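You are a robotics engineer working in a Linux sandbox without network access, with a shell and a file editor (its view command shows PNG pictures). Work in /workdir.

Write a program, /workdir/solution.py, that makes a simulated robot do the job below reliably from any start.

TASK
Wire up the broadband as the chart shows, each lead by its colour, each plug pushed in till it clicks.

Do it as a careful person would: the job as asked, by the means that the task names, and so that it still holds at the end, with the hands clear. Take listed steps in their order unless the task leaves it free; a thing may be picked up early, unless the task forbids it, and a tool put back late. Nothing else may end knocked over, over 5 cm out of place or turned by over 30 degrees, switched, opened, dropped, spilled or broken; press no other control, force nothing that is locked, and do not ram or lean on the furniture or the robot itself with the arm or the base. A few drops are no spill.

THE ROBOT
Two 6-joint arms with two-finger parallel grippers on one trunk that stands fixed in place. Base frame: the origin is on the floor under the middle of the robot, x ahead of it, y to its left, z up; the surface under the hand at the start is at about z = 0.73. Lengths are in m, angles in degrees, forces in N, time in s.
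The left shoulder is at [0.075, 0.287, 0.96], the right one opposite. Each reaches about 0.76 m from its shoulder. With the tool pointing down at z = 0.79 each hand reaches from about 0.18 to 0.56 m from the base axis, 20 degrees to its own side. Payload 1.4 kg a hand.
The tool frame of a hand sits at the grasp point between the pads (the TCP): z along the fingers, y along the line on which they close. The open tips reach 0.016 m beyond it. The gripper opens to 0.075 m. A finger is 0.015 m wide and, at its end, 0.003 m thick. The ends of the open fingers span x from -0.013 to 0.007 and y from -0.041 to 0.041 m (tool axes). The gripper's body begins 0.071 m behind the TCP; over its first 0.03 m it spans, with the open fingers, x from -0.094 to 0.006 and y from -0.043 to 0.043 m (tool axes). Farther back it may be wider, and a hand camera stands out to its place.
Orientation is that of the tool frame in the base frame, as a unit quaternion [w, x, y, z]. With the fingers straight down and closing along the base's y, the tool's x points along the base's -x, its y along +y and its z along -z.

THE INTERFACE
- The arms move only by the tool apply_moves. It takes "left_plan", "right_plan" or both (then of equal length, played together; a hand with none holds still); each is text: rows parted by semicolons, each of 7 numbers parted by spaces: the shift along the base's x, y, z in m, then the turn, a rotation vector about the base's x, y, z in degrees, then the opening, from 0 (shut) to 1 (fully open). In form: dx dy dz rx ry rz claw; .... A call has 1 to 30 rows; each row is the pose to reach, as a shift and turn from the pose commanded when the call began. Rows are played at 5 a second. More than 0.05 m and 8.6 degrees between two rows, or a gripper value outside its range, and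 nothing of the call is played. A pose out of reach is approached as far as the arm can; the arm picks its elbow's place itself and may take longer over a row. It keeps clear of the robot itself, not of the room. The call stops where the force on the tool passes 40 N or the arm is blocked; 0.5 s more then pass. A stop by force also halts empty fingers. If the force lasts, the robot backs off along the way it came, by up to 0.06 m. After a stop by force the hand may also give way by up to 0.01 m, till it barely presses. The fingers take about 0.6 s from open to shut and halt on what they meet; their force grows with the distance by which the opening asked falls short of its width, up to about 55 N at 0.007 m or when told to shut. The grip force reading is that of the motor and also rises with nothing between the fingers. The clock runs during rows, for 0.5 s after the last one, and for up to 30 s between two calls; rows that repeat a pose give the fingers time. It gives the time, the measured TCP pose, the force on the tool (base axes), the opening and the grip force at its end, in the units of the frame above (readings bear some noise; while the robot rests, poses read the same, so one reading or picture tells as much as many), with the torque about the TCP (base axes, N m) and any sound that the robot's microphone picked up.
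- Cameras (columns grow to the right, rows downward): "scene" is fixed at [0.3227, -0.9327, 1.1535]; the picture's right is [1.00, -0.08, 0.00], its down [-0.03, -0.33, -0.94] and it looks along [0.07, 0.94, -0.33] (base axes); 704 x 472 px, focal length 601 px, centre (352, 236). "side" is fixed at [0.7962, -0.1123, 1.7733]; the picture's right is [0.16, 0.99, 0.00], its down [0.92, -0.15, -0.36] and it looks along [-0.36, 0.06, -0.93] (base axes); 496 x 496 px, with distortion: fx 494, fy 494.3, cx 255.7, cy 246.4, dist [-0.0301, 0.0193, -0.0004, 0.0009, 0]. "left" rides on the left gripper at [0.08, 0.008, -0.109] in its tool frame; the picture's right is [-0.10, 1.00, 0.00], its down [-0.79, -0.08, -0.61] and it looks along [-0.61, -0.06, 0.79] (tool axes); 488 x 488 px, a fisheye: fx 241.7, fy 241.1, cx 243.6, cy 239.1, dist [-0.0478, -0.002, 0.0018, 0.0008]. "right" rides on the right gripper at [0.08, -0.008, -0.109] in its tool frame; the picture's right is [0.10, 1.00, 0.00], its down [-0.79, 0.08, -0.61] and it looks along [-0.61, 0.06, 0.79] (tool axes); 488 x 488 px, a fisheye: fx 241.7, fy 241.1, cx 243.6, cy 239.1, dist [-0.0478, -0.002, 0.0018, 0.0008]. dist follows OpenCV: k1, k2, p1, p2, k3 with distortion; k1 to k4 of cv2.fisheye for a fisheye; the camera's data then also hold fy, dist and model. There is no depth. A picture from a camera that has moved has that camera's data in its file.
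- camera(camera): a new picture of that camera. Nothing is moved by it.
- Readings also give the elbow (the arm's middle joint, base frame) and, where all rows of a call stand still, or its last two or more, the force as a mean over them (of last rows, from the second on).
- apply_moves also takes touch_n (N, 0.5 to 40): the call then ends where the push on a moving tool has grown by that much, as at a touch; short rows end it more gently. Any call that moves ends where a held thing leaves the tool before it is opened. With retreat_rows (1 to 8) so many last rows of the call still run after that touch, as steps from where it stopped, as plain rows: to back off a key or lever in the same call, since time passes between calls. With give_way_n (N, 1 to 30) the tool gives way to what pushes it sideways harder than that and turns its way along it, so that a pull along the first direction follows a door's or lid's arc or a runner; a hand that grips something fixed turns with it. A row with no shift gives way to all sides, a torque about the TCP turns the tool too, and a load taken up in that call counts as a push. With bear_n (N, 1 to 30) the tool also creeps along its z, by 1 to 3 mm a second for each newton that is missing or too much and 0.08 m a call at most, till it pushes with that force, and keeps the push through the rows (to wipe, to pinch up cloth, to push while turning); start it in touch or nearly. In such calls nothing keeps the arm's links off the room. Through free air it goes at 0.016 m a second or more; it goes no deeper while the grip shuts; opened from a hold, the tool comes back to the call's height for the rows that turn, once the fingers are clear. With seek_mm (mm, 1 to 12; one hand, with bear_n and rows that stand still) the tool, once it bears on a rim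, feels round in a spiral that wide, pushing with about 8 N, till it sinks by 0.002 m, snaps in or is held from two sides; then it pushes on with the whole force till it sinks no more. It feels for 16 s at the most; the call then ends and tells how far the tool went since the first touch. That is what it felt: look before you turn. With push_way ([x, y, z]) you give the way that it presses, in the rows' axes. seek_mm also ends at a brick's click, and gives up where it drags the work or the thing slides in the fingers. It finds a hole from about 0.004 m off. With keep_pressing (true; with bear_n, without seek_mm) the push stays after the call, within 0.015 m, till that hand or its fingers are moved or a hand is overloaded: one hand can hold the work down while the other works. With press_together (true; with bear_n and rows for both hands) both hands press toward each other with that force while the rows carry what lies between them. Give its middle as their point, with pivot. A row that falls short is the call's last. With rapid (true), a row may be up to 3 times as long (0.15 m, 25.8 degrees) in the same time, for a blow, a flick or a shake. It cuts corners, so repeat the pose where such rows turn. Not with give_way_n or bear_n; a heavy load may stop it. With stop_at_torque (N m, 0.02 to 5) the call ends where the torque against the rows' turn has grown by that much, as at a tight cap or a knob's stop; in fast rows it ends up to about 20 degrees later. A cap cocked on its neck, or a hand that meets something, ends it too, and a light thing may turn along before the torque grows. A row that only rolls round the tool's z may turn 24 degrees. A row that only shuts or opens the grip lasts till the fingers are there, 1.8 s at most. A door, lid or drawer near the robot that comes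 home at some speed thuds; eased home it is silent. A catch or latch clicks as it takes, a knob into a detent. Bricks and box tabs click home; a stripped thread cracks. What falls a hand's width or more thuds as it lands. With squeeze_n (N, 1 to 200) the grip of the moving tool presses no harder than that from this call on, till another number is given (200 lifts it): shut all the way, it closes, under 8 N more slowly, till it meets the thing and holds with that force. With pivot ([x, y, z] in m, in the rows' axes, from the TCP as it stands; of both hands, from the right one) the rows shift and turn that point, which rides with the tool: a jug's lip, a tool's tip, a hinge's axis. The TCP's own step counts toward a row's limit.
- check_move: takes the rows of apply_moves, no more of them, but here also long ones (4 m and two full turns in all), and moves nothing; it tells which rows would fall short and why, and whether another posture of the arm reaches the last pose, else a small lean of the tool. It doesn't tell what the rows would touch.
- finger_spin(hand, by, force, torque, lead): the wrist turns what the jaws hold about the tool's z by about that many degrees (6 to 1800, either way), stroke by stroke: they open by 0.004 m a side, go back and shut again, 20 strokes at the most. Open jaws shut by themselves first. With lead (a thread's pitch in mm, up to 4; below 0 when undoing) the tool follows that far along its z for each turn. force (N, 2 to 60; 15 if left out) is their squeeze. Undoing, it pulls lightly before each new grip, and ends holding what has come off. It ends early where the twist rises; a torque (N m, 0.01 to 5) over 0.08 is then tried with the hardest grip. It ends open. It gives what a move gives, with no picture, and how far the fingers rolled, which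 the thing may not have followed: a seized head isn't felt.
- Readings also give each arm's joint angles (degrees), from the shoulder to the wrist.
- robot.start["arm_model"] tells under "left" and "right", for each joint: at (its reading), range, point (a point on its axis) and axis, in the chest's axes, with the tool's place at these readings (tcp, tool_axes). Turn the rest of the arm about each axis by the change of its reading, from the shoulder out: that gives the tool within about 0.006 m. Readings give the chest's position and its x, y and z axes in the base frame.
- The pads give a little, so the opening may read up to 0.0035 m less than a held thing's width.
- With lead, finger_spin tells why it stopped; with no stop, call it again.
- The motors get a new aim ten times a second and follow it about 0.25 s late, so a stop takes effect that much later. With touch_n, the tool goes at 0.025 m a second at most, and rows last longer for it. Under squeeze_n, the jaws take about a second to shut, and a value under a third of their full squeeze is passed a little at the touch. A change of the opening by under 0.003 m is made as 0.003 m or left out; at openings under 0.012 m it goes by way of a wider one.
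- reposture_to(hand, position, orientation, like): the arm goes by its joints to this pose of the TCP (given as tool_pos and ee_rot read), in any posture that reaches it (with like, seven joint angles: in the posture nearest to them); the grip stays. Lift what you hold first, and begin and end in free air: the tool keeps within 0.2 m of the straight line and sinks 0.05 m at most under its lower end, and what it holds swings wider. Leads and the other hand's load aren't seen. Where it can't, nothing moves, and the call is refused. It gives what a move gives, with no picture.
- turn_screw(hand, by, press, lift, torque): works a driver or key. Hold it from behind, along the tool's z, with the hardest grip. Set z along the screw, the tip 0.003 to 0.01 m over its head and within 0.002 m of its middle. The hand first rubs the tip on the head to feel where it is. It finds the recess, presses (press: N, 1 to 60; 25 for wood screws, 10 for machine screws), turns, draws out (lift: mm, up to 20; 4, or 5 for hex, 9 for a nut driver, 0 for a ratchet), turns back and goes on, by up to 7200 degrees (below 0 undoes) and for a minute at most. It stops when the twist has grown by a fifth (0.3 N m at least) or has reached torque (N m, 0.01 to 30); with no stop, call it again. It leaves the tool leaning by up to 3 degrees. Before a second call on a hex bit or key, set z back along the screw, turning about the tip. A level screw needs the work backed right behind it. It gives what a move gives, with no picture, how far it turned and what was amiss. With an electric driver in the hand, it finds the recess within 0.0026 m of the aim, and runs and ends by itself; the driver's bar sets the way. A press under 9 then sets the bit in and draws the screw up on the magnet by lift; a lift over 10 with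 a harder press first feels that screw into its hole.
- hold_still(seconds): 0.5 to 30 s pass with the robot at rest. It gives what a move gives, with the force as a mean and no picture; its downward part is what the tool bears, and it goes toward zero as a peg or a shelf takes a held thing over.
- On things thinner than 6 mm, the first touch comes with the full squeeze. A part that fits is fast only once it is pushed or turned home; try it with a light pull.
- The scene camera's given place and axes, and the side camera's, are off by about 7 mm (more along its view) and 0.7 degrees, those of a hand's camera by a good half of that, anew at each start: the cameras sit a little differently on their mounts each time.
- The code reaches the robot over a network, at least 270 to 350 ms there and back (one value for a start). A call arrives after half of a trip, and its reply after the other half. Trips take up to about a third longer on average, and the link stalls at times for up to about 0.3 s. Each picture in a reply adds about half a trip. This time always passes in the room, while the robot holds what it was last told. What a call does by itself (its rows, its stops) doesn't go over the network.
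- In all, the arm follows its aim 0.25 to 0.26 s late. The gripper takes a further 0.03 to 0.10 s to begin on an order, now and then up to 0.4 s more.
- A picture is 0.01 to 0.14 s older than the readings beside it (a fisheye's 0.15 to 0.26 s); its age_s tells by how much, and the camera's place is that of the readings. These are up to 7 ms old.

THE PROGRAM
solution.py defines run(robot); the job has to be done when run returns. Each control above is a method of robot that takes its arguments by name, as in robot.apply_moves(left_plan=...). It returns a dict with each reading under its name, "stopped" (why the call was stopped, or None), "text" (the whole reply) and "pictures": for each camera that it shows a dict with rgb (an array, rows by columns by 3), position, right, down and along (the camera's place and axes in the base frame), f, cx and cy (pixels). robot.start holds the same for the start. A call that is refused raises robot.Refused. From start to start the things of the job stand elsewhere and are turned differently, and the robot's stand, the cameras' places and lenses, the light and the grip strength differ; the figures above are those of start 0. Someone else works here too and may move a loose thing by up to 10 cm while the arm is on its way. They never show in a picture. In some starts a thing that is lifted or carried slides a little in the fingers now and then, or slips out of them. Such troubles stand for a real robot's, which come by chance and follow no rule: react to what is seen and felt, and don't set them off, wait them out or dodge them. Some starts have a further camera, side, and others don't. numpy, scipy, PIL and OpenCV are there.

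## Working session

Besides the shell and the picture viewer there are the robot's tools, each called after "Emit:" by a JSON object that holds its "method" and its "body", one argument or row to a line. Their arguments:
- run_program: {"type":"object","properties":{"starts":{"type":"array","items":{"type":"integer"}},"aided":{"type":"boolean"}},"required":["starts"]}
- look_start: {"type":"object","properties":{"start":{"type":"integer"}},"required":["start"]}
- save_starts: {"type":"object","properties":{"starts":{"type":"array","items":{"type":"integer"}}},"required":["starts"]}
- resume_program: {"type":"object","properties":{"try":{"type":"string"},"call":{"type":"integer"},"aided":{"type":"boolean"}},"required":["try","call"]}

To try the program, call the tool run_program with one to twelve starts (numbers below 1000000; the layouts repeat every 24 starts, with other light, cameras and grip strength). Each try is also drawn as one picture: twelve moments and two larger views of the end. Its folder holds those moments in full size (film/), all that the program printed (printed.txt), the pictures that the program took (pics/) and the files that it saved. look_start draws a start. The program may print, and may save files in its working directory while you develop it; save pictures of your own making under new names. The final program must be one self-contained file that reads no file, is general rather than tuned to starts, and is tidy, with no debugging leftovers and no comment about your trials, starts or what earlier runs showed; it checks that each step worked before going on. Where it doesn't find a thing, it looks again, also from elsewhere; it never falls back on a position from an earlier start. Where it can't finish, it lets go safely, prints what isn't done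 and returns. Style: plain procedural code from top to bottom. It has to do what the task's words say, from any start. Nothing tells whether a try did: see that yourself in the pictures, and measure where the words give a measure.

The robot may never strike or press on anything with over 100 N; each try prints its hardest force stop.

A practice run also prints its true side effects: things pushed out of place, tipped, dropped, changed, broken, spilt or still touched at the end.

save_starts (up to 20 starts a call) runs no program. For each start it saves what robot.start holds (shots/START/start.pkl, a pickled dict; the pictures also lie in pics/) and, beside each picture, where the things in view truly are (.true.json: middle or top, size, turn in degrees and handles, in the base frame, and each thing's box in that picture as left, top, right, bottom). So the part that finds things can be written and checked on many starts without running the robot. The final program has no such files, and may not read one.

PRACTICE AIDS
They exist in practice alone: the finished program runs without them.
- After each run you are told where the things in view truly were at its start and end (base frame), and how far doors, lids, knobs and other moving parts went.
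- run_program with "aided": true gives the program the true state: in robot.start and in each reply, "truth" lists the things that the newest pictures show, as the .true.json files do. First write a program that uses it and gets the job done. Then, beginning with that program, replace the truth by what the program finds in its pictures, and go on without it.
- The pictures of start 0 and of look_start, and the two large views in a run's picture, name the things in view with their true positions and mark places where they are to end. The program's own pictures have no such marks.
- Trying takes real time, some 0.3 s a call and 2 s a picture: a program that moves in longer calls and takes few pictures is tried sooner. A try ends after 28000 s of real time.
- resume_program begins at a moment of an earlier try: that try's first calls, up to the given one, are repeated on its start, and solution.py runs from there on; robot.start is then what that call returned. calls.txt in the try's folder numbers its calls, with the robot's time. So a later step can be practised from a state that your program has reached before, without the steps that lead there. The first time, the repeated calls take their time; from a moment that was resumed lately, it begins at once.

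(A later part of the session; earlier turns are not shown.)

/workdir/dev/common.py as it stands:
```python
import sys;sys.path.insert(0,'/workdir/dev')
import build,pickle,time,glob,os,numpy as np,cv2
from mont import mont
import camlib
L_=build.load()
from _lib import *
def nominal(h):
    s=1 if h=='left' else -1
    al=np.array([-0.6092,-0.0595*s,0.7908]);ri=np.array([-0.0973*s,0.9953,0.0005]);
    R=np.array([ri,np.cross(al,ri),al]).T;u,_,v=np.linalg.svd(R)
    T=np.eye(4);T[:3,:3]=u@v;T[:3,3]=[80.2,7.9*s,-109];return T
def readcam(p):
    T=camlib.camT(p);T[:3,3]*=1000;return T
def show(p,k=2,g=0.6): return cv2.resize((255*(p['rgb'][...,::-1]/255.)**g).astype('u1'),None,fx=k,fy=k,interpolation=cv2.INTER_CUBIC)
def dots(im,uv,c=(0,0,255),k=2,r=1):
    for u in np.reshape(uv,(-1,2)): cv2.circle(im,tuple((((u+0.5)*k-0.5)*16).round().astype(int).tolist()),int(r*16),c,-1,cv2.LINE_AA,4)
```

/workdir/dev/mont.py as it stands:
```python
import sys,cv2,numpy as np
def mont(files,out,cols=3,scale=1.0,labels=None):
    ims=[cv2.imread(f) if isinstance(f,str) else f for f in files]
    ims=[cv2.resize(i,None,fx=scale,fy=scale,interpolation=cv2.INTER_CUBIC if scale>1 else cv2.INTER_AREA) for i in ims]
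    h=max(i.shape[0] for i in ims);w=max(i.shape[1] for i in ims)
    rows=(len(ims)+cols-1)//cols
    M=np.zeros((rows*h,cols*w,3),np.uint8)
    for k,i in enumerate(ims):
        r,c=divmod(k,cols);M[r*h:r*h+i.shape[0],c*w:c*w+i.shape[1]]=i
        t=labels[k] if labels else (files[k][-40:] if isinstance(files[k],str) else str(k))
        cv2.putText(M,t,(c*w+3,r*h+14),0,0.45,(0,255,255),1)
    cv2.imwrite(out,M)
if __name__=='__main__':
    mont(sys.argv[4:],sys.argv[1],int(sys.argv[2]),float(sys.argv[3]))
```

```bash
cd /workdir && cat src/60_rig.py src/70_order.py dev/hooks.py dev/rep.sh dev/v2.py; cut -c1-200 src/03_font.py | head -8
```

```text
# ---------------------------------------------------------------- moving and looking

def read_tool(reading, hand):
    w, x, y, z = reading[hand + '_ee_rot']
    return pose(np.array(reading[hand + '_tool_pos']) * 1000, Rotation.from_quat([x, y, z, w]).as_rotvec(degrees=True))


def read_camera(picture):
    axes = Rotation.from_matrix(np.transpose([picture['right'], picture['down'], picture['along']]))
    return pose(np.array(picture['position']) * 1000, axes.as_rotvec(degrees=True))


def read_width(rig, hand):
    return rig.reading[hand + '_grip_width'] * 1000


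def read_force(rig, hand):
    return np.array(rig.reading[hand + '_contact_force'])


def new_rig(robot):
    """All that the program knows of the robot. The errors are the board's pose and both arms' joint offsets."""
    start = robot.start
    return SimpleNamespace(
        robot=robot, reading=start, marks=board_marks(), active=None, seated=set(),
        models={hand: arm_model(start, hand) for hand in SIDE},
        openings={hand: read_width(SimpleNamespace(reading=start), hand) for hand in SIDE},
        mounts={hand: inverse(read_tool(start, hand)) @ read_camera(start['pictures'][hand]) for hand in SIDE},
        errors=np.zeros(16), doubt=np.diag(np.square([60, 120, 3, 1] + [2, 0.6, 0.8, 2.5, 2, 3] * 2)).astype(float),
        drifts={hand: np.zeros(6) for hand in SIDE})


def board_pose(errors):
    return pose(BOARD_NEAR + errors[:3], (0, 0, errors[3]))


def offsets_of(errors, hand):
    return errors[4:10] if hand == 'left' else errors[10:]


def modelled_tool(rig, hand, errors):
    model, angles = rig.models[hand], np.array(rig.reading[hand + '_joint angles'])[JOINTS]
    error = arm_pose(model, angles + offsets_of(errors, hand))[0] @ inverse(arm_pose(model, angles)[0])
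    return inverse(board_pose(errors)) @ error @ read_tool(rig.reading, hand)


def tool_now(rig, hand):
    """Where the tool truly is, in the board's frame."""
    return nudged(modelled_tool(rig, hand, rig.errors), rig.drifts[hand])


def reading_for(rig, hand, goal):
    """The pose to be read when the tool is truly at the goal, and the joints' margin there."""
    model = rig.models[hand]
    tool = board_pose(rig.errors) @ nudged(goal, -rig.drifts[hand])
    angles, margin = arm_angles(model, tool, offsets_of(rig.errors, hand))
    return arm_pose(model, angles)[0] @ inverse(arm_pose(model, angles + offsets_of(rig.errors, hand))[0]) @ tool, margin


def learn(rig, hand, tool):
    """Takes a measured pose of the tool into the errors; what they leave unexplained holds for the next moves."""
    errors, noise = rig.errors, np.diag(np.square([1.2, 1.2, 1.2, 0.3, 0.3, 0.3]))
    for _ in range(3):
        modelled = modelled_tool(rig, hand, errors)
        slopes = np.array([difference(modelled_tool(rig, hand, errors + 0.01 * e), modelled) for e in np.eye(16)]).T / 0.01
        gain = rig.doubt @ slopes.T @ np.linalg.inv(slopes @ rig.doubt @ slopes.T + noise)
        errors = rig.errors + gain @ (difference(tool, modelled) + slopes @ (errors - rig.errors))
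    rig.errors = errors
    rig.doubt = rig.doubt - gain @ slopes @ rig.doubt + np.diag([0] * 4 + [0.001] * 12)
    rig.drifts[hand] = difference(tool, modelled_tool(rig, hand, errors))


def play(rig, hand, steps, **options):
    """Plays rows of shift and turn at the hand's opening; gives why the call was stopped, if it was."""
    claw = np.clip(rig.openings[hand] / FULL_OPENING, 0, 1)
    plan = ';'.join(' '.join('%.5f' % v for v in [*step[:3] / 1000, *step[3:], claw]) for step in np.array(steps, float))
    rig.reading = rig.robot.apply_moves(**{hand + '_plan': plan}, **options)
    return rig.reading['stopped']


def shift(rig, hand, step, pace=30, **options):
    """Moves the hand by a shift and turn in the robot's axes, at so many mm a row."""
    rows = int(np.clip(np.ceil(max(np.linalg.norm(step[:3]) / pace, np.linalg.norm(step[3:]) / 6)), 1, 28))
    return play(rig, hand, [step * min(row / rows, 1) for row in range(1, rows + 2)], **options)


def move(rig, hand, goal, pace=30):
    """Moves the tool straight to a pose in the board's frame."""
    return shift(rig, hand, difference(reading_for(rig, hand, goal)[0], read_tool(rig.reading, hand)), pace)


def set_grip(rig, hand, opening, **options):
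    rig.openings[hand] = opening
    play(rig, hand, np.zeros((2, 6)), **options)


def snap(rig, hand):
    return prepared(rig.robot.camera(camera=hand)['pictures'][hand])


def look(rig, hand):
    """A picture with its camera's pose in the board's frame, corrected by the board wherever that shows."""
    picture, mount = snap(rig, hand), rig.mounts[hand]
    hidden = hand_mask(picture, hand, mount, read_width(rig, hand))
    prior = tool_now(rig, hand) @ mount
    camera, marks, covariance = track_board(picture, prior, rig.marks, hidden, (8, 3, 2), [3, 3, 3, 0.7, 0.7, 0.7])
    for bend in (-3.5, 3.5, 0) * (marks < 6):
        guess = tool_now(rig, hand) @ pose((0, 0, -190), (0, bend, 0)) @ pose((0, 0, 190)) @ mount
        other = track_board(picture, guess, rig.marks, hidden, (12, 6, 3, 2), [10, 10, 10, 3, 3, 3])
        if other[1] >= max(marks + 3, 6):
            camera, marks, covariance = other
    if marks >= 3:
        learn(rig, hand, camera @ inverse(mount))
    return {'picture': picture, 'camera': camera if marks >= 3 else prior, 'marks': marks, 'covariance': covariance,
            'hidden': cv2.dilate(hidden.astype(np.uint8), np.ones((5, 5))) > 0}


def calibrate(rig, hand):
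    """Finds how the hand's camera sits on its mount, then where the board is."""
    side, shots = SIDE[hand], []
    for opening in (FULL_OPENING, 45, 15):
        rig.openings[hand] = opening
        shift(rig, hand, difference(pose((335, 190 * side - 30, 850)) @ tilted(0), read_tool(rig.reading, hand)))
        set_grip(rig, hand, opening)
        shots.append((snap(rig, hand), read_width(rig, hand)))
    rig.mounts[hand], share = fit_mount(hand, rig.mounts[hand], shots)
    rig.openings[hand] = FULL_OPENING
    for attempt, (y, z) in enumerate([(150, 900), (80, 920), (220, 920), (150, 950)]):
        shift(rig, hand, difference(pose((420, y * side - 30, z)) @ tilted(30), read_tool(rig.reading, hand)))
        picture, mount = snap(rig, hand), rig.mounts[hand]
        hidden = hand_mask(picture, hand, mount, read_width(rig, hand))
        rough = search_board(picture, read_tool(rig.reading, hand) @ mount, hidden, attempt)
        camera, marks, _ = track_board(picture, rough, rig.marks, hidden, (12, 6, 3, 2), [30, 30, 30, 5, 5, 5])
        if marks >= 10:
            learn(rig, hand, camera @ inverse(mount))
            return True
    return False


# ---------------------------------------------------------------- the order of the work

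def socket_pose(socket):
    """The pose of a plug that is home in the socket."""
    return pose((BOXES[socket[0]][0] - SEAT, *SOCKETS[socket][1:]))


def cord_between(plug, other):
    """The likely line of a cord, seen from above, from one of its plugs to the other."""
    part = np.linspace(0, 1, 21)[:, None]
    for reach in range(10, 300, 10):
        line = ((1 - part) ** 2 * ((1 + 2 * part) * boot_of(plug) - 3 * part * reach * plug[:2, 0])
                + part ** 2 * ((3 - 2 * part) * boot_of(other) - 3 * (1 - part) * reach * other[:2, 0]))
        if np.linalg.norm(np.diff(line, axis=0), axis=1).sum() > CORD:
            break
    return np.r_[[plug[:2, 3]], line, [other[:2, 3]]]


def towed(plug, other):
    """Where a lying plug comes to rest when its lead's other plug is taken to the given pose."""
    span = boot_of(plug) - boot_of(other)
    excess = np.linalg.norm(span) - CORD_SPAN
    if excess <= 0:
        return plug
    turn = (np.degrees(np.arctan2(span[1], span[0])) - heading_of(plug) + 180) % 360 - 180
    return nudged(plug, np.r_[-excess * unit(span), 0, 0, 0, turn * min(excess / 80, 0.8)], np.r_[boot_of(plug), 0])


def distance_to(line, point):
    legs = np.diff(line, axis=0)
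    part = np.clip(((point - line[:-1]) * legs).sum(1) / ((legs * legs).sum(1) + 1e-9), 0, 1)
    return np.linalg.norm(line[:-1] + part[:, None] * legs - point, axis=1).min()


def crossed_legs(line, other):
    """Which legs of the other line the line crosses."""
    def left_of(a, b):
        legs, to = np.diff(a, axis=0)[:, None], b[None] - a[:-1, None]
        return legs[..., 0] * to[..., 1] > legs[..., 1] * to[..., 0]

    return (np.diff(left_of(line, other), axis=1) & np.diff(left_of(other, line), axis=1).T).any(0)


def hindrance(plug, own_cord, socket, cord, moved):
    """How much another cord is in a plug's way: by lying at it, or over its cord so that the two would hook.
    Moved tells for each end of that cord whether it has been laid anew, and so lies on top."""
    doubt = 22 if any(moved) else 8
    on_top = np.where(np.repeat(moved, (len(cord) - 1) // 2), 1.0, 0.4)
    way = np.array([middle_of(plug)[:2], boot_of(socket_pose(socket)) + [10, 0]])
    costs = []
    for offset in np.array([[0, 0], [1, 0], [-1, 0], [0, 1], [0, -1]]) * doubt:
        over = (crossed_legs(own_cord, cord + offset) * on_top).max()
        hooks = crossed_legs(way, cord + offset).sum() % 2 or crossed_legs(way, cord + offset).any() * 0.3
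        costs.append(4 * np.exp(-(distance_to(cord + offset, way[0]) / 24) ** 2) + over * (1.2 * hooks + (0.3 if all(moved) else 0.7)))
    return np.mean(costs)


def best_order(plugs, seated, setbacks):
    """The order for the loose plugs in which cords lie least over them, hook least and drag least."""
    @functools.cache
    def lead(socket, home, mate_home):
        ends = []
        for end, done, mate_done in ((socket, home, mate_home), (MATE[socket], mate_home, home)):
            place = socket_pose(end) if done or end not in plugs else plugs[end]
            ends.append(towed(place, socket_pose(MATE[end])) if mate_done and not done and MATE[end] not in seated else place)
        return *ends, cord_between(*ends)

    @functools.cache
    def between(socket, mate_home, other, moved):
        plug, _, own_cord = lead(socket, False, mate_home)
        return hindrance(plug, own_cord[:15 if mate_home else 20], socket, lead(other, *moved)[2], moved)

    @functools.cache
    def first_end(socket):
        goal, mate, _ = lead(socket, True, False)
        gap = (goal[1, 3] - mate[1, 3]) * np.sign(plugs[socket][1, 3] - mate[1, 3])
        return np.linalg.norm(boot_of(mate) - boot_of(lead(socket, False, False)[1])) / 50 + 5 * np.clip((50 - gap) / 70, 0, 1)

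    @functools.cache
    def rest(done):
        options = []
        for socket in sorted(set(plugs) - done):
            cost = setbacks[socket] * 0.6 ** (len(done) - len(seated)) + (0 if MATE[socket] in done else first_end(socket))
            cost += sum(between(socket, MATE[socket] in done, a, (a in done, b in done))
                        for a, b in CHART.values() if socket not in (a, b))
            later, order = rest(done | {socket})
            change = 0.15 * bool(order and (SOCKETS[order[0]][1] > 0) != (SOCKETS[socket][1] > 0))
            options.append((cost + later + change, (socket, *order)))
        return min(options, default=(0, ()))

    return rest(frozenset(seated))


# ================= development hooks
import pickle, time, os, sys, traceback, copy
np.set_printoptions(precision=2, suppress=True, linewidth=250, legacy='1.25')
LOG=[];TXT=open('log.txt','w');CALLS=[0];LAST={};CUR={}
def say(*a):
    print('[%d %.0fs]'%(CALLS[0],CUR['rig'].reading['time_s'] if 'rig' in CUR else 0),*a,file=TXT,flush=True)
_look,_play=look,play
def state_of(rig): return copy.deepcopy({k:x for k,x in vars(rig).items() if k not in('robot','reading','marks')})
def true_board():
    b=np.array(BOARD_NEAR[:2])+CUR['rig'].errors[:2]
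    return CUR.get('TB',pose((round((b[0]-11.3)/50)*50+11.3,round((b[1]-20)/50)*50+20,730)))
def true_plug(colour,kind,near):
    B=true_board();T=[t for t in LAST.get('truth') or [] if t['name']==colour+' plug']
    if not T: return None
    t=min(T,key=lambda t:np.linalg.norm(carry(inverse(B),np.array(t['centre'])*1000)-middle_of(near)))
    yaw=(t['yaw']+90-heading_of(near)+90)%180-90+heading_of(near)
    return pose(carry(inverse(B),np.array(t['centre'])*1000),(0,0,yaw))@pose(turn=(0,90-t['tilt'],0))@pose((-(PLUGS[kind][2]-BODY-BOOT)/2,0,0))
def versus(plug,socket=None):
    s=socket or CUR['socket'];k=SOCKETS[s][0];tp=true_plug(COLOUR[s],k,plug)
    if tp is None: return ''
    a=inverse(plug)@tp
    return 'true-est nose %s pitch/yaw %s'%(carry(a,[PLUGS[k][2],0,0])-[PLUGS[k][2],0,0],turn_of(a)[1:])
def snap(rig,hand):
    r=rig.robot.camera(camera=hand);CALLS[0]+=1;LAST['truth']=r.get('truth');LAST['raw']=r['pictures'][hand]
    f=sys._getframe(1);tag=f.f_code.co_name if f.f_code.co_name!='look' else sys._getframe(3).f_code.co_name
    LOG.append(dict(call=CALLS[0],tag=tag,h=hand,pic=LAST['raw'],truth=LAST['truth'],T=tool_now(rig,hand)@rig.mounts[hand],M=rig.mounts[hand].copy(),w=read_width(rig,hand),socket=CUR.get('socket'),r={k:x for k,x in rig.reading.items() if k not in('pictures','truth','arm_model')},state=state_of(rig)))
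    return prepared(r['pictures'][hand])
def look(rig,hand,*a,**k):
    before=tool_now(rig,hand);v=_look(rig,hand,*a,**k);now=tool_now(rig,hand)
    LOG[-1].update(T=v['camera'],n=v['marks'],state=state_of(rig))
    say('LOOK #%d'%(len(LOG)-1),LOG[-1]['tag'],hand,'marks',v['marks'],'tool',now[:3,3],'corr',difference(now,before),'sd',np.sqrt(np.diag(v['covariance'])))
    return v
def play(rig,hand,steps,**o):
    CUR['rig']=rig;CUR['hand']=hand
    a=read_tool(rig.reading,hand);s=_play(rig,hand,steps,**o);CALLS[0]+=1;r=rig.reading
    extra=[l for l in r['text'].split('\n') if not l.startswith(('left','right','time_s','chest','stops so far'))]
    f=sys._getframe(1)
    while f.f_code.co_name in('shift','move'): f=f.f_back
    say('  mv',f.f_code.co_name,hand[0],len(steps),np.array(steps[-1],float),'short',np.array(steps[-1])-difference(read_tool(r,hand),a),'F',read_force(rig,hand),'w %.1f/%.0f g%.0f'%(read_width(rig,hand),rig.openings[hand],r[hand+'_grip_force']),o or '',extra or '')
    return s
def wrap(name,before=None,after=None):
    if name not in globals(): return
    f=globals()[name]
    def g(*a,**k):
        if before: before(*a,**k)
        out=f(*a,**k)
        if after: after(out,*a,**k)
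        return out
    globals()[name]=g
def brief(p): return '%s %.0f'%(middle_of(p)[:2].round(),heading_of(p))
def b_wire(rig,job,s):
    CUR['socket']=s;say('==== WIRE',COLOUR[s],s,brief(job.plugs[s]))
    pickle.dump((CALLS[0],state_of(rig),job,rig.reading|{'pictures':None}),open('state_%d.pkl'%CALLS[0],'wb'))
wrap('wire',b_wire,lambda o,rig,job,s:say('==== RESULT',COLOUR[s],s,o))
wrap('survey',None,lambda o,rig,job:[say('SEEN',COLOUR[s],s,brief(p)) for s,p in job.plugs.items()])
wrap('inspect',None,lambda o,rig,job,s,h:(LOG[-1].update(plug=job.plugs.get(s),seated=set(rig.seated)),say('INSPECT #%d'%(len(LOG)-1),h,o is not None,brief(job.plugs[s]),versus(job.plugs[s]))))
wrap('is_home',lambda rig,job,s:CUR.update(socket=s),lambda o,rig,job,s:o or say('NOT HOME',s))
wrap('way_out',None,lambda o,*a:say('WAYOUT',o[:2,3]) if o[:3,3].any() else None)
wrap('shifts',None,lambda o,rig,job,s,*a:say('SHIFTS',[(brief(x[0]),x[1],x[2],brief(x[4])) for x in o[:2]]))
wrap('set_astride',None,lambda o,rig,h,t:say('GRIP',h,'width %.1f'%read_width(rig,h),'pitch %.0f'%np.degrees(np.arccos(-t[2,2])),'off',difference(tool_now(rig,h),t)[:3]))
wrap('best_order',None,lambda o,*a:say('ORDER %.1f'%o[0],' '.join(COLOUR[e][:3]+'LR'[CHART[COLOUR[e]].index(e)] for e in o[1])))
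def a_fit(o,view,kind,plug,*a):
    t=LOG[-1]['T']@inverse(LOG[-1]['M']);c=inverse(plug)@o[0];LOG[-1].update(plug=plug,kind=kind,colour=COLOUR[CUR['socket']],held=inverse(t)@plug,fitted=inverse(t)@o[0])
    tp=true_plug(COLOUR[CUR['socket']],kind,plug)
    f=lambda c:'(%.1f %.1f %.0f)'%(*(carry(c,[PLUGS[kind][2],0,0])[::2]-[PLUGS[kind][2],0]),turn_of(c)[1])
    say('HELD #%d score %.1f fit'%(len(LOG)-1,o[1]),f(c),'true',None if tp is None else f(inverse(plug)@tp))
wrap('fit_held',None,a_fit)
def b_press(rig,hand,s,travel,force):
    CUR['x0']=tool_now(rig,hand)[:3,3];k=SOCKETS[s][0];tp=true_plug(COLOUR[s],k,socket_pose(s))
    CUR['nose']='' if tp is None or travel[0]<=0 else 'true nose (%.1f %.1f %.1f) tilt %.0f'%(*(carry(tp,[PLUGS[k][2]-SEAT,0,0])-socket_pose(s)[:3,3]),turn_of(tp)[1])
wrap('press',b_press,lambda o,rig,hand,s,travel,force:say('PRESS',SOCKETS[s][0],o,np.round(travel,1),force,'went',(tool_now(rig,hand)[:3,3]-CUR['x0']).round(1),CUR['nose']))
wrap('stands_out',None,lambda o,v,s:(LOG[-1].update(plug=socket_pose(s)),say('HOME? #%d'%(len(LOG)-1),s[1],np.round(o,1),versus(socket_pose(s),s)[:32])))
def dump(): pickle.dump(LOG,open('log.pkl','wb'))
_run=run
def run(robot):
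    try:
        if 'RESUME' in globals():
            CALLS[0],state,job,reading=pickle.load(open('/workdir/runs/%s/state_%d.pkl'%RESUME,'rb'))
            rig=SimpleNamespace(robot=robot,reading=robot.start if 'left_tool_pos' in robot.start else reading,marks=board_marks(),**state);CUR['rig']=rig
            globals().get('experiment',work)(rig,job)
        else: _run(robot)
    except Exception: say(traceback.format_exc())
    say('END');dump()
#!/bin/bash
# short report of a run: rep.sh 018
for d in /workdir/runs/$1_*; do echo "== $(basename $d) $(tail -1 $d/log.txt)"
python3 - $d/log.txt <<'P'
import sys,re
line='';out=[]
for l in open(sys.argv[1]):
    if '==== WIRE' in l: m=re.match(r"\[(\d+) .*WIRE (\w+) \('(\w+)'",l);line='@%s %s/%s'%(m[1],m[2][:3],m[3][:3]);bad=False
    elif 'INSPECT' in l:
        m=re.search(r'#(\d+) (\w)\w+ (\w+) (\[.*?\] \S+)( true-est nose \[(.*?)\] pitch/yaw \[(.*?)\])?',l);line+=' #%s%s %s'%(m[1],m[2],re.sub(r'[. ]+',' ',m[4]))
        if m[6] and max(abs(float(x)) for x in m[6].split())>3.4: line+=' ERR[%s]'%m[6];bad=True
    elif 'GRIP' in l: m=re.search(r'width (\S+) pitch (\d+) off \[(.*)\]',l);o=[float(x) for x in m[3].split()];line+=' g%s/p%s'%(m[1],m[2])+(' off%s'%o if max(map(abs,o))>3.6 else '')
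    elif 'SHIFTS' in l: line+=' S'
    elif 'WAYOUT' in l: line+=' W'
    elif 'HELD' in l:
        m=re.search(r'#(\d+) score (\S+) fit \((.*?)\) true \(?(.*?)\)?$',l);f=[float(x) for x in m[3].split()]
        t=[float(x) for x in m[4].split()] if m[4]!='None' else f
        if abs(t[1])>2 or abs(t[2])>4 or abs(t[0])>3.5 or abs(f[1]-t[1])>2.2: line+=' HELD#%s s%s fit%s true%s'%(m[1],m[2],f,t);bad=True
    elif 'PRESS' in l:
        ok=' True ' in l;line+=' P+' if ok else ' P-%s'%re.sub(r'\s+',' ',l.split('False')[1].strip()).replace('true nose','n');bad|=not ok
    elif 'stopped in' in l: line+=' STOP(%s)'%l.split()[3];bad=True
    elif 'HOME?' in l:
        m=re.search(r'#(\d+) .*?\[(.*?)\]',l);o=[float(x) for x in m[2].split()]
        if o[0]>=2.5 or o[1]<3: print('   ',l.strip()[:110])
    elif 'RESULT' in l:
        r=l.strip().split(') ')[-1]
        if r!='home' or bad: print(line,'->',r)
        else: out.append(line.split()[1])
    elif 'SEEN' in l and 'survey' not in line: line='survey';print(l.split(']')[0]+'] survey')
    elif 'NOT HOME' in l or 'Traceback' in l or 'Error' in l or 'Refused' in l: print(l.strip())
print('plain:',len(out))
P
done
from views import *
items=eval(sys.argv[1]);ims=[];labs=[]
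for run,I in items:
    L=pickle.load(open('/workdir/runs/%s/log.pkl'%run,'rb'))
    for i in I:
        ims.append(crop(L[i],5,(38,42),1.0)[0] if len(sys.argv)<3 else cv2.rotate(show(L[i]['pic'],1.0,0.7),cv2.ROTATE_180));labs.append('%s %d %s'%(run,i,L[i]['tag']))
mont(ims,'/workdir/view/a.png',4 if len(sys.argv)<3 else 3,1,labs)
# Letters as an advance and pen strokes (x y x y ...), in hundredths of the type size.
LETTERS = {
    ' ': (28,),
    '1': (56, '12 52 30 63 30 6', '12 5 47 5'),
    '2': (56, '11 52 17 61 28 64 39 61 44 51 40 40 15 18 10 6 46 6'),
    'A': (72, '10 6 36 63 62 6', '20 23 52 23'),
    'B': (72, '42 36 52 39 56 49 54 59 43 63 14 63 14 6 44 6 56 9 61 20 57 31 42 36 14 36'),
    'C': (72, '61 53 52 62 39 64 20 57 11 35 20 12 39 5 53 8 62 17'),
```

```bash
cd /workdir && ls; ls dev; ls runs | tr '\n' ' '; ls shots | tr '\n' ' '; ls runs/018_start10 runs/018_start10/film; cat dev/views.py | head -60
```

```text
dev
pics
runs
shots
solution.py
src
start0
view
DB.pkl
HD.pkl
P.pkl
_lib.py
arm.py
ba.py
base0.py
blk.pkl
boards.pkl
build.py
camlib.py
common.py
draw_layouts.py
e1.py
e2.py
e3.py
e4.py
e5.py
e6.py
find.pkl
g1.py
grip.pkl
gripba.py
gripba2.py
hd2.py
held_data.py
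hooks.py
layouts.py
mont.py
plugdata.py
rep.sh
t_blk.py
t_board.py
t_find.py
t_free.py
t_fric.py
t_h2.py
t_h3.py
t_held.py
t_hov.py
t_k.py
t_k2.py
t_k3.py
t_lock.py
t_map.py
t_order.py
t_plugs.py
t_reach.py
t_still.py
t_w.py
tex.py
v2.py
views.py
002_start1 004_start4 005_start4 006_start1 006_start10 006_start11 006_start12 006_start19 006_start7 007_start1 008_start1 009_start1 010_start1 011_start1 011_start7 012_start1 013_start1 014_start1 015_start1 015_start2 015_start4 015_start7 016_start1 017_start10 017_start13 017_start14 017_start2 018_start0 018_start10 018_start19 018_start2 018_start3 018_start5 0 1 10 11 12 13 14 15 16 17 18 19 2 20 21 22 23 3 4 5 6 7 8 9 runs/018_start10:
calls.txt
film
film.png
log.pkl
log.txt
pics
printed.txt
solution.py
state_119.pkl
state_130.pkl
state_154.pkl
state_202.pkl
state_227.pkl
state_240.pkl
state_251.pkl
state_262.pkl
state_301.pkl
state_312.pkl
state_32.pkl
state_338.pkl
state_349.pkl
state_360.pkl
state_385.pkl
state_396.pkl
state_407.pkl
state_418.pkl
state_429.pkl
state_439.pkl
state_450.pkl
state_461.pkl
state_472.pkl
state_475.pkl
state_477.pkl
state_479.pkl
state_481.pkl
state_483.pkl
state_485.pkl
state_57.pkl
state_84.pkl
state_95.pkl

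runs/018_start10/film:
00_0s.png
01_39s.png
02_76s.png
03_113s.png
04_163s.png
05_234s.png
06_329s.png
07_457s.png
08_632s.png
09_741s.png
10_898s.png
11_1060s.png
from common import *
def crop(e,k=3,half=(110,90),g=0.7):
    p=e['pic'];c=project(p,e['M'],[[0,0,5]])[0]
    A=np.array([[-k,0,k*(half[0]+c[0])],[0,-k,k*(half[1]+c[1])]])
    return cv2.warpAffine((255*(p['rgb'][...,::-1]/255.)**g).astype('u1'),A,(2*k*half[0],2*k*half[1]),flags=cv2.INTER_CUBIC),A
if __name__=='__main__':
    L=pickle.load(open('/workdir/runs/%s/log.pkl'%sys.argv[1],'rb'));I=eval(sys.argv[2])
    if len(sys.argv)>3: mont([cv2.rotate(show(L[i]['pic'],1.2,0.7),cv2.ROTATE_180) for i in I],'/workdir/view/a.png',3,1,['%d %s'%(i,L[i]['tag']) for i in I])
    else: mont([crop(L[i],3,(75,70))[0] for i in I],'/workdir/view/a.png',4,1,['%d %s'%(i,L[i]['tag']) for i in I])
```

```bash
cd /workdir && dev/rep.sh 018 | cut -c1-330; cat dev/t_order.py; cat dev/t_free.py
```

```text
== 018_start0 [462 747s] END
[32 46s] survey
@181 whi/BAC #54r [ -96 -131 ] 36 S g1.9/p0 -> shifted
@269 blu/ROU #79r [-164 209 ] 90 S g14.3/p14 -> shifted
@285 blu/ROU #82l [-36 96 ] -116 ERR[ -0.88 -21.66  94.72] -> lost
[298 468s] survey
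@298 blu/ROU #87r [-106 142 ] 58 S g14.3/p28 -> shifted
@311 blu/ROU #90l [-39 117 ] 40 S g1.9/p14 -> shifted
@326 blu/ROU #93l [-107 126 ] 58 g14.3/p36 W STOP(press) P-[15.2 -3.9 2.2] 22 went [ 2.4 7.9 -2.9] n (-4.1 5.0 -2.3) tilt 3 STOP(press) P-[0 0 0] 28 went [2.3 2. 2.5] STOP(press) P-[16.6 -4.1 1.1] 22 went [ 5. 7.2 -2.5] n (-6.1 5.4 -2.4) tilt 1 STOP(press) P-[0 0 0] 28 went [1.9 2.1 1.6] STOP(press) P-[16.2 -2.6 2.3] 22 went [ 3
@396 blu/ROU #111l [-97 138 ] 52 S g1.9/p14 -> shifted
@409 blu/ROU #114r [-174 85 ] 86 g14.3/p36 P-[14.1 0.3 -0.8] 22 went [11.7 0.8 -0. ] n (-3.1 -1.0 0.1) tilt 2 P+ -> home
plain: 9
== 018_start10 [489 1060s] END
[32 49s] survey
@84 bla/BAC #25r [-218 -291 ] -4 S g11.2/p14 -> shifted
@119 whi/BAC #34r [-142 -79 ] 4 S g2.2/p0 off[0.72, 0.01, 4.36] -> shifted
    [181 299s] HOME? #49 POWER [ 9. nan] true-est nose [-1.04  0.72 -0.26
    [191 318s] HOME? #50 POWER [ 9. nan] true-est nose [-1.03  0.56  0.
@154 bla/FIB #44r [ -93 -254 ] 5 g11.2/p51 P-[14.9 0.2 0.2] 22 went [18.6 5.5 10. ] n (-5.4 -0.7 -0.6) tilt 4 P+ g11.2/p52 off[-1.42, 5.74, -2.14] P-[0. 0. 0.] 22 went [ 0.5 0.3 -0.3] g11.2/p52 off[-2.55, 6.19, -1.36] STOP(press) P-[0. 0. 0.] 28 went [1.4 1.5 0.2] -> home
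@227 blu/ROU #59l [-76 215 ] 52 S g14.4/p14 -> shifted
@240 blu/ROU #61l [-53 169 ] 35 S g14.1/p28 -> shifted
@251 blu/ROU #63l [-35 157 ] 27 S g14.4/p28 -> shifted
@262 blu/ROU #65l [-33 147 ] 26 g14.1/p36 off[3.09, 0.44, 4.77] W HELD#67 s6.6 fit[-0.0, -0.4, 1.0] true[0.3, -2.2, 2.0] P-[14.9 -0.1 0.8] 22 went [ 3.1 1.1 -4.1] n (-4.1 1.0 -1.9) tilt 2 STOP(press) P-[0 0 0] 28 went [ 0.1 0.9 -1.5] P-[15.4 0.9 0.5] 22 went [12.3 0.2 2. ] n (-4.1 0.0 -1.4) tilt 1 STOP(press) P+ -> home
@301 yel/ROU #76l [-96 75 ] 72 S g2.9/p14 -> shifted
@338 yel/ROU #86l [-134 25 ] 85 S g14.1/p0 -> shifted
@349 yel/ROU #88l [-107 45 ] 73 S g5.1/p14 -> shifted
@385 red/TEL #97l [-94 395 ] 10 ERR[  44.6  -207.31   39.94] -> lost
[396 670s] survey
@396 red/TEL #102l [-20 171 ] 63 S g0.0/p28 off[5.07, -0.52, 4.76] -> not gripped
@407 red/TEL #104l [-23 172 ] 64 g0.0/p36 off[18.91, 4.77, 29.56] -> not gripped
@418 red/TEL #106l [-22 173 ] 64 S STOP(set_astride) g0.0/p14 off[-0.44, 0.91, 47.1] -> not gripped
@429 red/TEL #108l [-23 172 ] 65 g0.0/p36 off[10.66, 11.61, 14.86] -> not gripped
@439 red/TEL #110l [-23 172 ] 63 ERR[ 0.38  4.06 -0.5 ] g0.0/p36 off[9.37, 10.68, 14.45] -> not gripped
@450 red/TEL #112l [-23 172 ] 65 S g0.0/p14 off[3.39, -1.33, 4.67] -> not gripped
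@461 red/TEL #114l [-21 171 ] 65 S g0.0/p0 off[1.34, -8.81, 25.47] -> not gripped
@472 red/TEL #116l [-22 173 ] -121 ERR[-1.8   3.49 -0.5 ] S -> out of reach
@475 red/TEL #117l [-22 173 ] -120 S -> out of reach
@477 red/TEL #118l [-22 173 ] -121 ERR[-1.9   3.43 -0.5 ] S -> out of reach
@479 red/TEL #119l [-23 173 ] -121 ERR[-1.99  3.62 -0.5 ] S -> out of reach
@481 red/TEL #120l [-22 173 ] -121 ERR[-1.54  3.45 -0.5 ] S -> out of reach
@483 red/TEL #121l [-22 173 ] -120 S -> out of reach
@485 red/TEL #122l [-22 173 ] -120 S -> out of reach
plain: 7
== 018_start19 [376 604s] END
[32 47s] survey
@57 red/TEL #19l [-112 281 ] 10 STOP(set_astride) g14.0/p36 P-[13.6 1.3 -0.7] 22 went [10.9 1.7 -0.3] n (-4.1 -1.0 0.0) tilt 0 STOP(press) P+ -> home
@135 blu/ROU #40l [-195 106 ] 23 S g14.0/p0 -> shifted
@225 whi/DRI #62r [ -52 -201 ] -3 g11.7/p36 P-[10.6 1.9 1. ] 22 went [ 6. -0.6 -0.4] n (-6.8 -2.2 -1.0) tilt 0 STOP(press) P-[0 0 0] 28 went [0.4 0.7 3.5] P+ -> home
@261 whi/BAC #73r [ -46 -105 ] -3 S g14.7/p28 -> shifted
    [296 475s] HOME? #81 USB [-1.   2.8] true-est nose [-0.25  0.   -0.41
@296 blu/DRI #83l [-92 10 ] 22 S g13.8/p14 -> shifted
@313 blu/DRI #85r [-80 20 ] 18 g14.0/p36 P-[15.5 -0.4 0.9] 22 went [13.7 -0.6 1.2] n (-5.1 0.2 -0.9) tilt 2 STOP(press) P-[0 0 0] 28 went [ 1.4 -0.1 0.5] P-[-15.7 0. 0. ] -16 went [-11.1 -0.3 0.9] P+ -> home
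plain: 7
== 018_start2 [368 621s] END
[32 49s] survey
@108 whi/BAC #33r [-69 -89 ] 12 S g2.5/p14 -> shifted
@119 whi/BAC #35r [-123 -81 ] 24 STOP(set_astride) g15.0/p36 P+ -> home
@167 blu/ROU #49r [-66 156 ] 61 g14.1/p36 P-[13.7 2.6 0.1] 22 went [ 3.9 2.5 -1.2] n (-3.0 -3.0 0.0) tilt 0 STOP(press) P+ -> home
@219 red/TEL #63l [-158 386 ] 50 g14.1/p36 P-[18.6 0.4 -0.1] 22 went [15.1 -0.4 1.4] n (-7.0 0.0 0.0) tilt 0 STOP(press) P-[0 0 0] 28 went [0.5 1.3 0.4] P-[-13. 0. 0.] -16 went [-11.2 0.6 -2.4] HELD#68 s7.7 fit[1.6, 9.2, -19.0] true[-0.4, 9.4, -18.0] -> no click
@248 yel/ROU #69l [-142 56 ] 18 S g14.1/p14 -> shifted
plain: 8
== 018_start3 [433 670s] END
[32 46s] survey
@32 bla/BAC #12r [-143 -253 ] 8 STOP(set_astride) g11.0/p36 P-[13.3 0.5 2.1] 22 went [10.7 0.6 2.8] n (-6.3 -1.0 -2.0) tilt 0 STOP(press) P+ -> home
@234 yel/ROU #69l [-61 85 ] 41 S g2.2/p0 off[1.35, -12.15, 15.73] -> shifted
    [306 482s] HOME? #88 LAN [3.5 1.9] true-est nose [-44.61  76.54 -39
[312 492s] NOT HOME ('ROUTER', 'LAN')
[335 522s] survey
@335 blu/ROU #99l [-54 147 ] 39 S g5.2/p14 off[5.69, -5.39, 3.33] -> shifted
@346 blu/ROU #101l [-51 97 ] 25 ERR[18.39 38.5   0.06] -> lost
[357 556s] survey
@357 blu/ROU #106l [-49 137 ] 31 S g14.0/p14 off[2.09, -3.95, 8.91] -> shifted
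@369 blu/ROU #108l [-49 67 ] 25 ERR[25.4  71.47  0.06] -> lost
[381 592s] survey
plain: 10
== 018_start5 [330 540s] END
[32 49s] survey
@81 yel/ROU #26l [-143 41 ] -24 S g14.0/p14 -> shifted
@92 whi/DRI #28r [-122 -185 ] 13 g12.1/p36 P-[ 9.5 -1.6 0.4] 22 went [ 8.3 -1.5 1.1] n (-5.8 1.2 -1.0) tilt 0 STOP(press) P+ -> home
@120 bla/BAC #35r [-204 -338 ] -27 STOP(set_astride) g11.2/p36 P+ -> home
@249 blu/ROU #72l [-155 92 ] 59 g14.0/p36 HELD#74 s6.8 fit[1.0, 0.2, 0.0] true[0.5, -2.4, 0.0] P-[15.5 1.3 1.3] 22 went [4.1 2. 0.3] n (-3.0 0.0 -1.0) tilt 0 STOP(press) P+ -> home
plain: 7
from draw_layouts import *
import collections
def plugs_of(s):
    pl,_=layout(s);out={}
    for c,ends in CHART.items():
        two=sorted([p for p in pl if p[0]==c],key=lambda p:-p[2][1])
        if c=='white': two=sorted(two,key=lambda p:p[1])
        for e,p in zip(ends,two):
            k=SOCKETS[e][0];x=p[2]+[50*(boards[s][0]>600),0];out[e]=pose((*x,6),(0,0,p[3]))@pose((13,0,0))
    return out
if __name__=='__main__':
  for s in range(24):
    t=time.time();c,o=best_order(plugs_of(s),set(),collections.Counter())
    print(s,'%.1f'%c,' '.join(COLOUR[e][:3]+'LR'[CHART[COLOUR[e]].index(e)] for e in o),'%.2fs'%(time.time()-t))
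from common import *
import collections
ims=[];labs=[]
for run,I in eval(sys.argv[1]):
  L=pickle.load(open('/workdir/runs/%s/log.pkl'%run,'rb'))
  for i in (I or [i for i,e in enumerate(L) if e['tag']=='inspect' and e.get('plug') is not None]):
    e=L[i];p=prepared(e['pic']);v=dict(picture=p,camera=e['T'],hidden=cv2.dilate(hand_mask(p,e['h'],e['M'],e['w']).astype('u1'),np.ones((5,5)))>0)
    s=e['socket'];c=COLOUR[s];k=SOCKETS[s][0];t0=time.time()
    T=table_map(v,middle_of(e['plug']),[150,150],0.7);F=find_plugs(T,c,[k])
    F=[f for f in F if np.linalg.norm(middle_of(f[2])-middle_of(e['plug']))<40];plug=F[0][2] if F else e['plug']
    room=clearance(T,CHART,c,plug);cord=cord_behind(T,c,plug)[0];w=PLUGS[k][0]
    r=[room_about(T,room,plug,-BODY+1,-5,w+pl+8) for pl in PLAYS];rn=room_about(T,room,plug,-BODY,PLUGS[k][2],w)
    if len(sys.argv)>2 and r[0]>1 and rn>6: continue
    xs,ys=(T['corner'][j]+np.arange(T['seen'].shape[j])*T['cell'] for j in (0,1))
    im=(255*(sample(p['colour'],project(p,e['T'],np.stack(np.broadcast_arrays(xs[:,None],ys[None],7),-1)))/255)**0.7).astype('u1')[...,::-1].copy()
    edge=(room>0)&(room<1.1);im[edge]=(255,0,255)
    px=lambda q:np.round((np.array(q)[...,:2]-T['corner'])/T['cell'])[...,::-1].astype(np.int32)
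    def rect(pl,a,b,w,col): cv2.polylines(im,[px(carry(pl,[[a,w/2,0],[b,w/2,0],[b,-w/2,0],[a,-w/2,0]]))],True,col,1)
    rect(plug,-BODY+1,-5,w+PLAYS[1]+8,(0,255,0) if r[1]>1 else (0,0,255))
    for q in px(cord): cv2.circle(im,tuple(q.tolist()),1,(255,255,0),-1)
    if r[1]<=1:
        job=SimpleNamespace(plugs={s:plug},seated=e.get('seated',set()));hang=[cc for cc,en in CHART.items() if job.seated&set(en)]
        o=shifts(job,s,T,room,clearance(T,hang,c,plug))[0];rect(o[0],-BODY/2-9,-BODY/2+9,o[1]+17,(0,255,255) if not o[2] else (255,128,0));rect(o[4],-BODY,0,w,(255,255,255))
    ims.append(im[::-1,::-1][80:-60,75:-75].copy());labs.append('%s#%d %s %.2f r%.0f n%.0f'%(run[9:],i,c[:3],F[0][0] if F else 0,r[1],rn))
mont(ims,'/workdir/view/a.png',min(6,len(ims)),1,labs)
```

```bash
cd /workdir && cat dev/draw_layouts.py dev/layouts.py | head -70; cat dev/common.py; ls -la view | head -30
```

```text
from common import *
from layouts import things
boards=pickle.load(open('boards.pkl','rb'))
COL={'red':(0,0,220),'yellow':(0,200,230),'blue':(230,100,0),'black':(0,0,0),'white':(150,150,150)}
def canvas(bx=None):
    im=np.full((270,520,3),245,'u1')
    for n,b in BOXES.items(): cv2.rectangle(im,P((b[0],b[2])),P((b[1],b[3])),(190,190,190),1)
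    for s,(k,y,z) in SOCKETS.items():
        c=[c for c in CHART if s in CHART[c]][0];cv2.circle(im,P((BOXES[s[0]][0],y)),4,COL[c],-1)
    return im
def P(p): return (int(260-p[1]/2),int(65-p[0]/2))
def layout(s):
    b=boards[s];T=things(s)
    return [(t['name'].split()[0],round(t['size'][0]*1000),np.array(t['centre'][:2])*1000-b[:2],t['yaw']+90) for t in T if 'plug' in t['name']],[(t['name'].split()[0],np.array(t['corners'])[:,:2]*1000-b[:2]) for t in T if 'lead' in t['name']]
if __name__=='__main__':
    ims=[]
    for s in range(24):
        im=canvas();pl,ld=layout(s)
        for c in COL:
            two=[p for p in pl if p[0]==c];pts=[]
            for _,w,p,h in two:
                d=np.array([np.cos(np.radians(h)),np.sin(np.radians(h))]);cv2.line(im,P(p+22*d),P(p-22*d),COL[c],6)
            a,b=two[0][2]-25*d,two[1][2]-25*d;m=(a+b)/2-117*d;r=(a-b)/2
            pts=[a]+[m+r*np.cos(t)-d*48*np.sin(t) for t in np.linspace(0,np.pi,12)]+[b]
            cv2.polylines(im,[np.array([P(p) for p in pts])],False,COL[c],2)
        ims.append(im)
    mont(ims,'/workdir/view/a.png',4,1,['%d %s'%(s,boards[s][:2]) for s in range(24)])
import pickle,json,glob,numpy as np
def things(s):
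    out=[]
    for f in sorted(glob.glob('/workdir/shots/%d/pics/*.true.json'%s)):
        for t in json.load(open(f))['things']:
            if not any(o['name']==t['name'] and o['centre']==t['centre'] for o in out): out.append(t)
    return out
if __name__=='__main__':
    for s in range(24):
        T=things(s);c=[t for t in T if t['name']=='wiring chart']
        print(s,[(t['centre'],t['yaw'],t['size']) for t in c],len([t for t in T if 'plug' in t['name']]),sorted({t['name'] for t in T if 'plug' not in t['name'] and 'lead' not in t['name']}))
import sys;sys.path.insert(0,'/workdir/dev')
import build,pickle,time,glob,os,numpy as np,cv2
from mont import mont
import camlib
L_=build.load()
from _lib import *
def nominal(h):
    s=1 if h=='left' else -1
    al=np.array([-0.6092,-0.0595*s,0.7908]);ri=np.array([-0.0973*s,0.9953,0.0005]);
    R=np.array([ri,np.cross(al,ri),al]).T;u,_,v=np.linalg.svd(R)
    T=np.eye(4);T[:3,:3]=u@v;T[:3,3]=[80.2,7.9*s,-109];return T
def readcam(p):
    T=camlib.camT(p);T[:3,3]*=1000;return T
def show(p,k=2,g=0.6): return cv2.resize((255*(p['rgb'][...,::-1]/255.)**g).astype('u1'),None,fx=k,fy=k,interpolation=cv2.INTER_CUBIC)
def dots(im,uv,c=(0,0,255),k=2,r=1):
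    for u in np.reshape(uv,(-1,2)): cv2.circle(im,tuple((((u+0.5)*k-0.5)*16).round().astype(int).tolist()),int(r*16),c,-1,cv2.LINE_AA,4)
total 6736
drwxr-xr-x 2 agent agent    4096 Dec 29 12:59 .
drwxr-xr-x 9 agent agent    4096 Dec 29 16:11 ..
-rw-r--r-- 1 agent agent 4136619 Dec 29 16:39 a.png
-rw-r--r-- 1 agent agent 2752345 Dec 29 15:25 b.png
```

View /workdir/runs/018_start10/film.png

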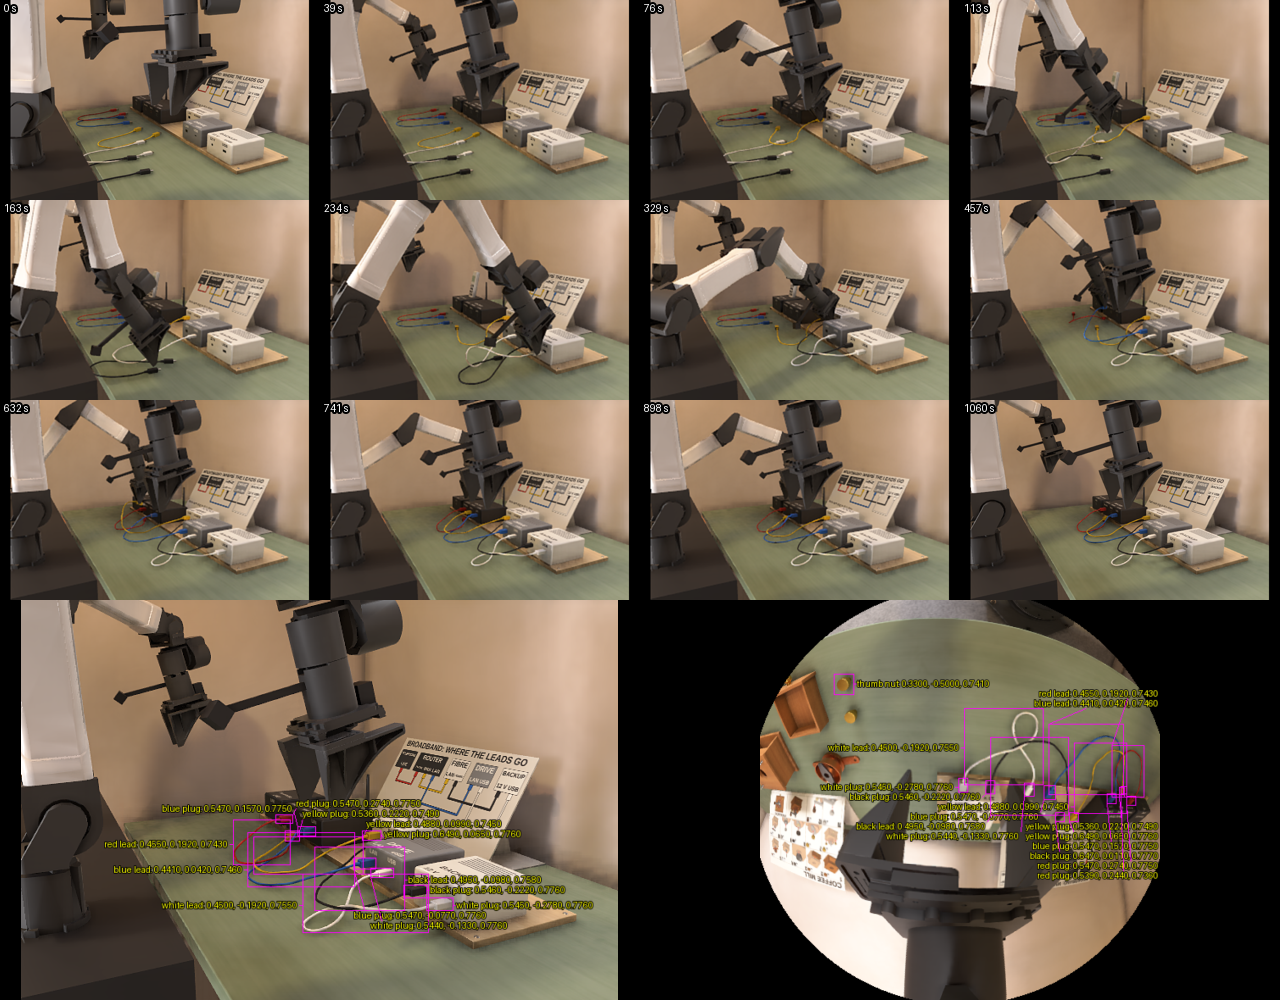

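```bash
cd /workdir/dev && python draw_layouts.py && python t_order.py
```

```text
0 10.5 redR redL yelL whiL blaR blaL whiR bluR yelR bluL 0.20s
1 8.9 whiL whiR blaR blaL bluR bluL redR redL yelL yelR 0.20s
2 6.9 blaL blaR whiL whiR bluR bluL redR redL yelL yelR 0.20s
3 8.7 blaR whiL whiR blaL yelR bluR bluL redR yelL redL 0.20s
4 4.3 redR redL bluL yelL yelR whiL blaL blaR whiR bluR 0.20s
5 7.6 redR redL yelL bluL yelR whiL blaR blaL whiR bluR 0.21s
6 10.7 whiL blaR whiR bluR bluL redR redL yelL yelR blaL 0.21s
7 10.8 yelR whiL blaR whiR blaL bluR yelL bluL redR redL 0.21s
8 7.9 whiL blaL blaR whiR yelR redR yelL redL bluL bluR 0.20s
9 11.0 yelR whiL blaR blaL whiR bluR bluL yelL redR redL 0.20s
10 7.6 yelR whiL blaR whiR blaL bluR bluL yelL redR redL 0.20s
11 7.7 yelR blaL blaR whiL whiR bluR bluL yelL redR redL 0.21s
12 6.4 bluL redR redL yelL yelR whiL blaL blaR whiR bluR 0.20s
13 12.3 yelR whiL blaL blaR whiR bluR bluL redR yelL redL 0.21s
14 9.7 whiL blaL blaR whiR bluR bluL redR redL yelL yelR 0.21s
15 11.8 whiL blaL blaR whiR bluR bluL redR redL yelL yelR 0.20s
16 6.9 redR redL yelL yelR whiL blaR whiR blaL bluR bluL 0.21s
17 9.7 redR blaL blaR whiL whiR yelR bluR redL bluL yelL 0.21s
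18 8.0 whiL blaL blaR whiR bluR bluL redR redL yelL yelR 0.21s
19 8.3 redR redL yelL yelR bluL blaL blaR whiL whiR bluR 0.21s
20 5.3 whiL blaL blaR whiR yelR bluL redR redL yelL bluR 0.21s
21 9.8 blaL blaR whiL whiR yelR bluR bluL redR yelL redL 0.21s
22 9.2 whiL blaL blaR whiR bluR bluL redR redL yelL yelR 0.21s
23 13.9 redR whiL blaL blaR whiR bluR redL bluL yelL yelR 0.21s
```

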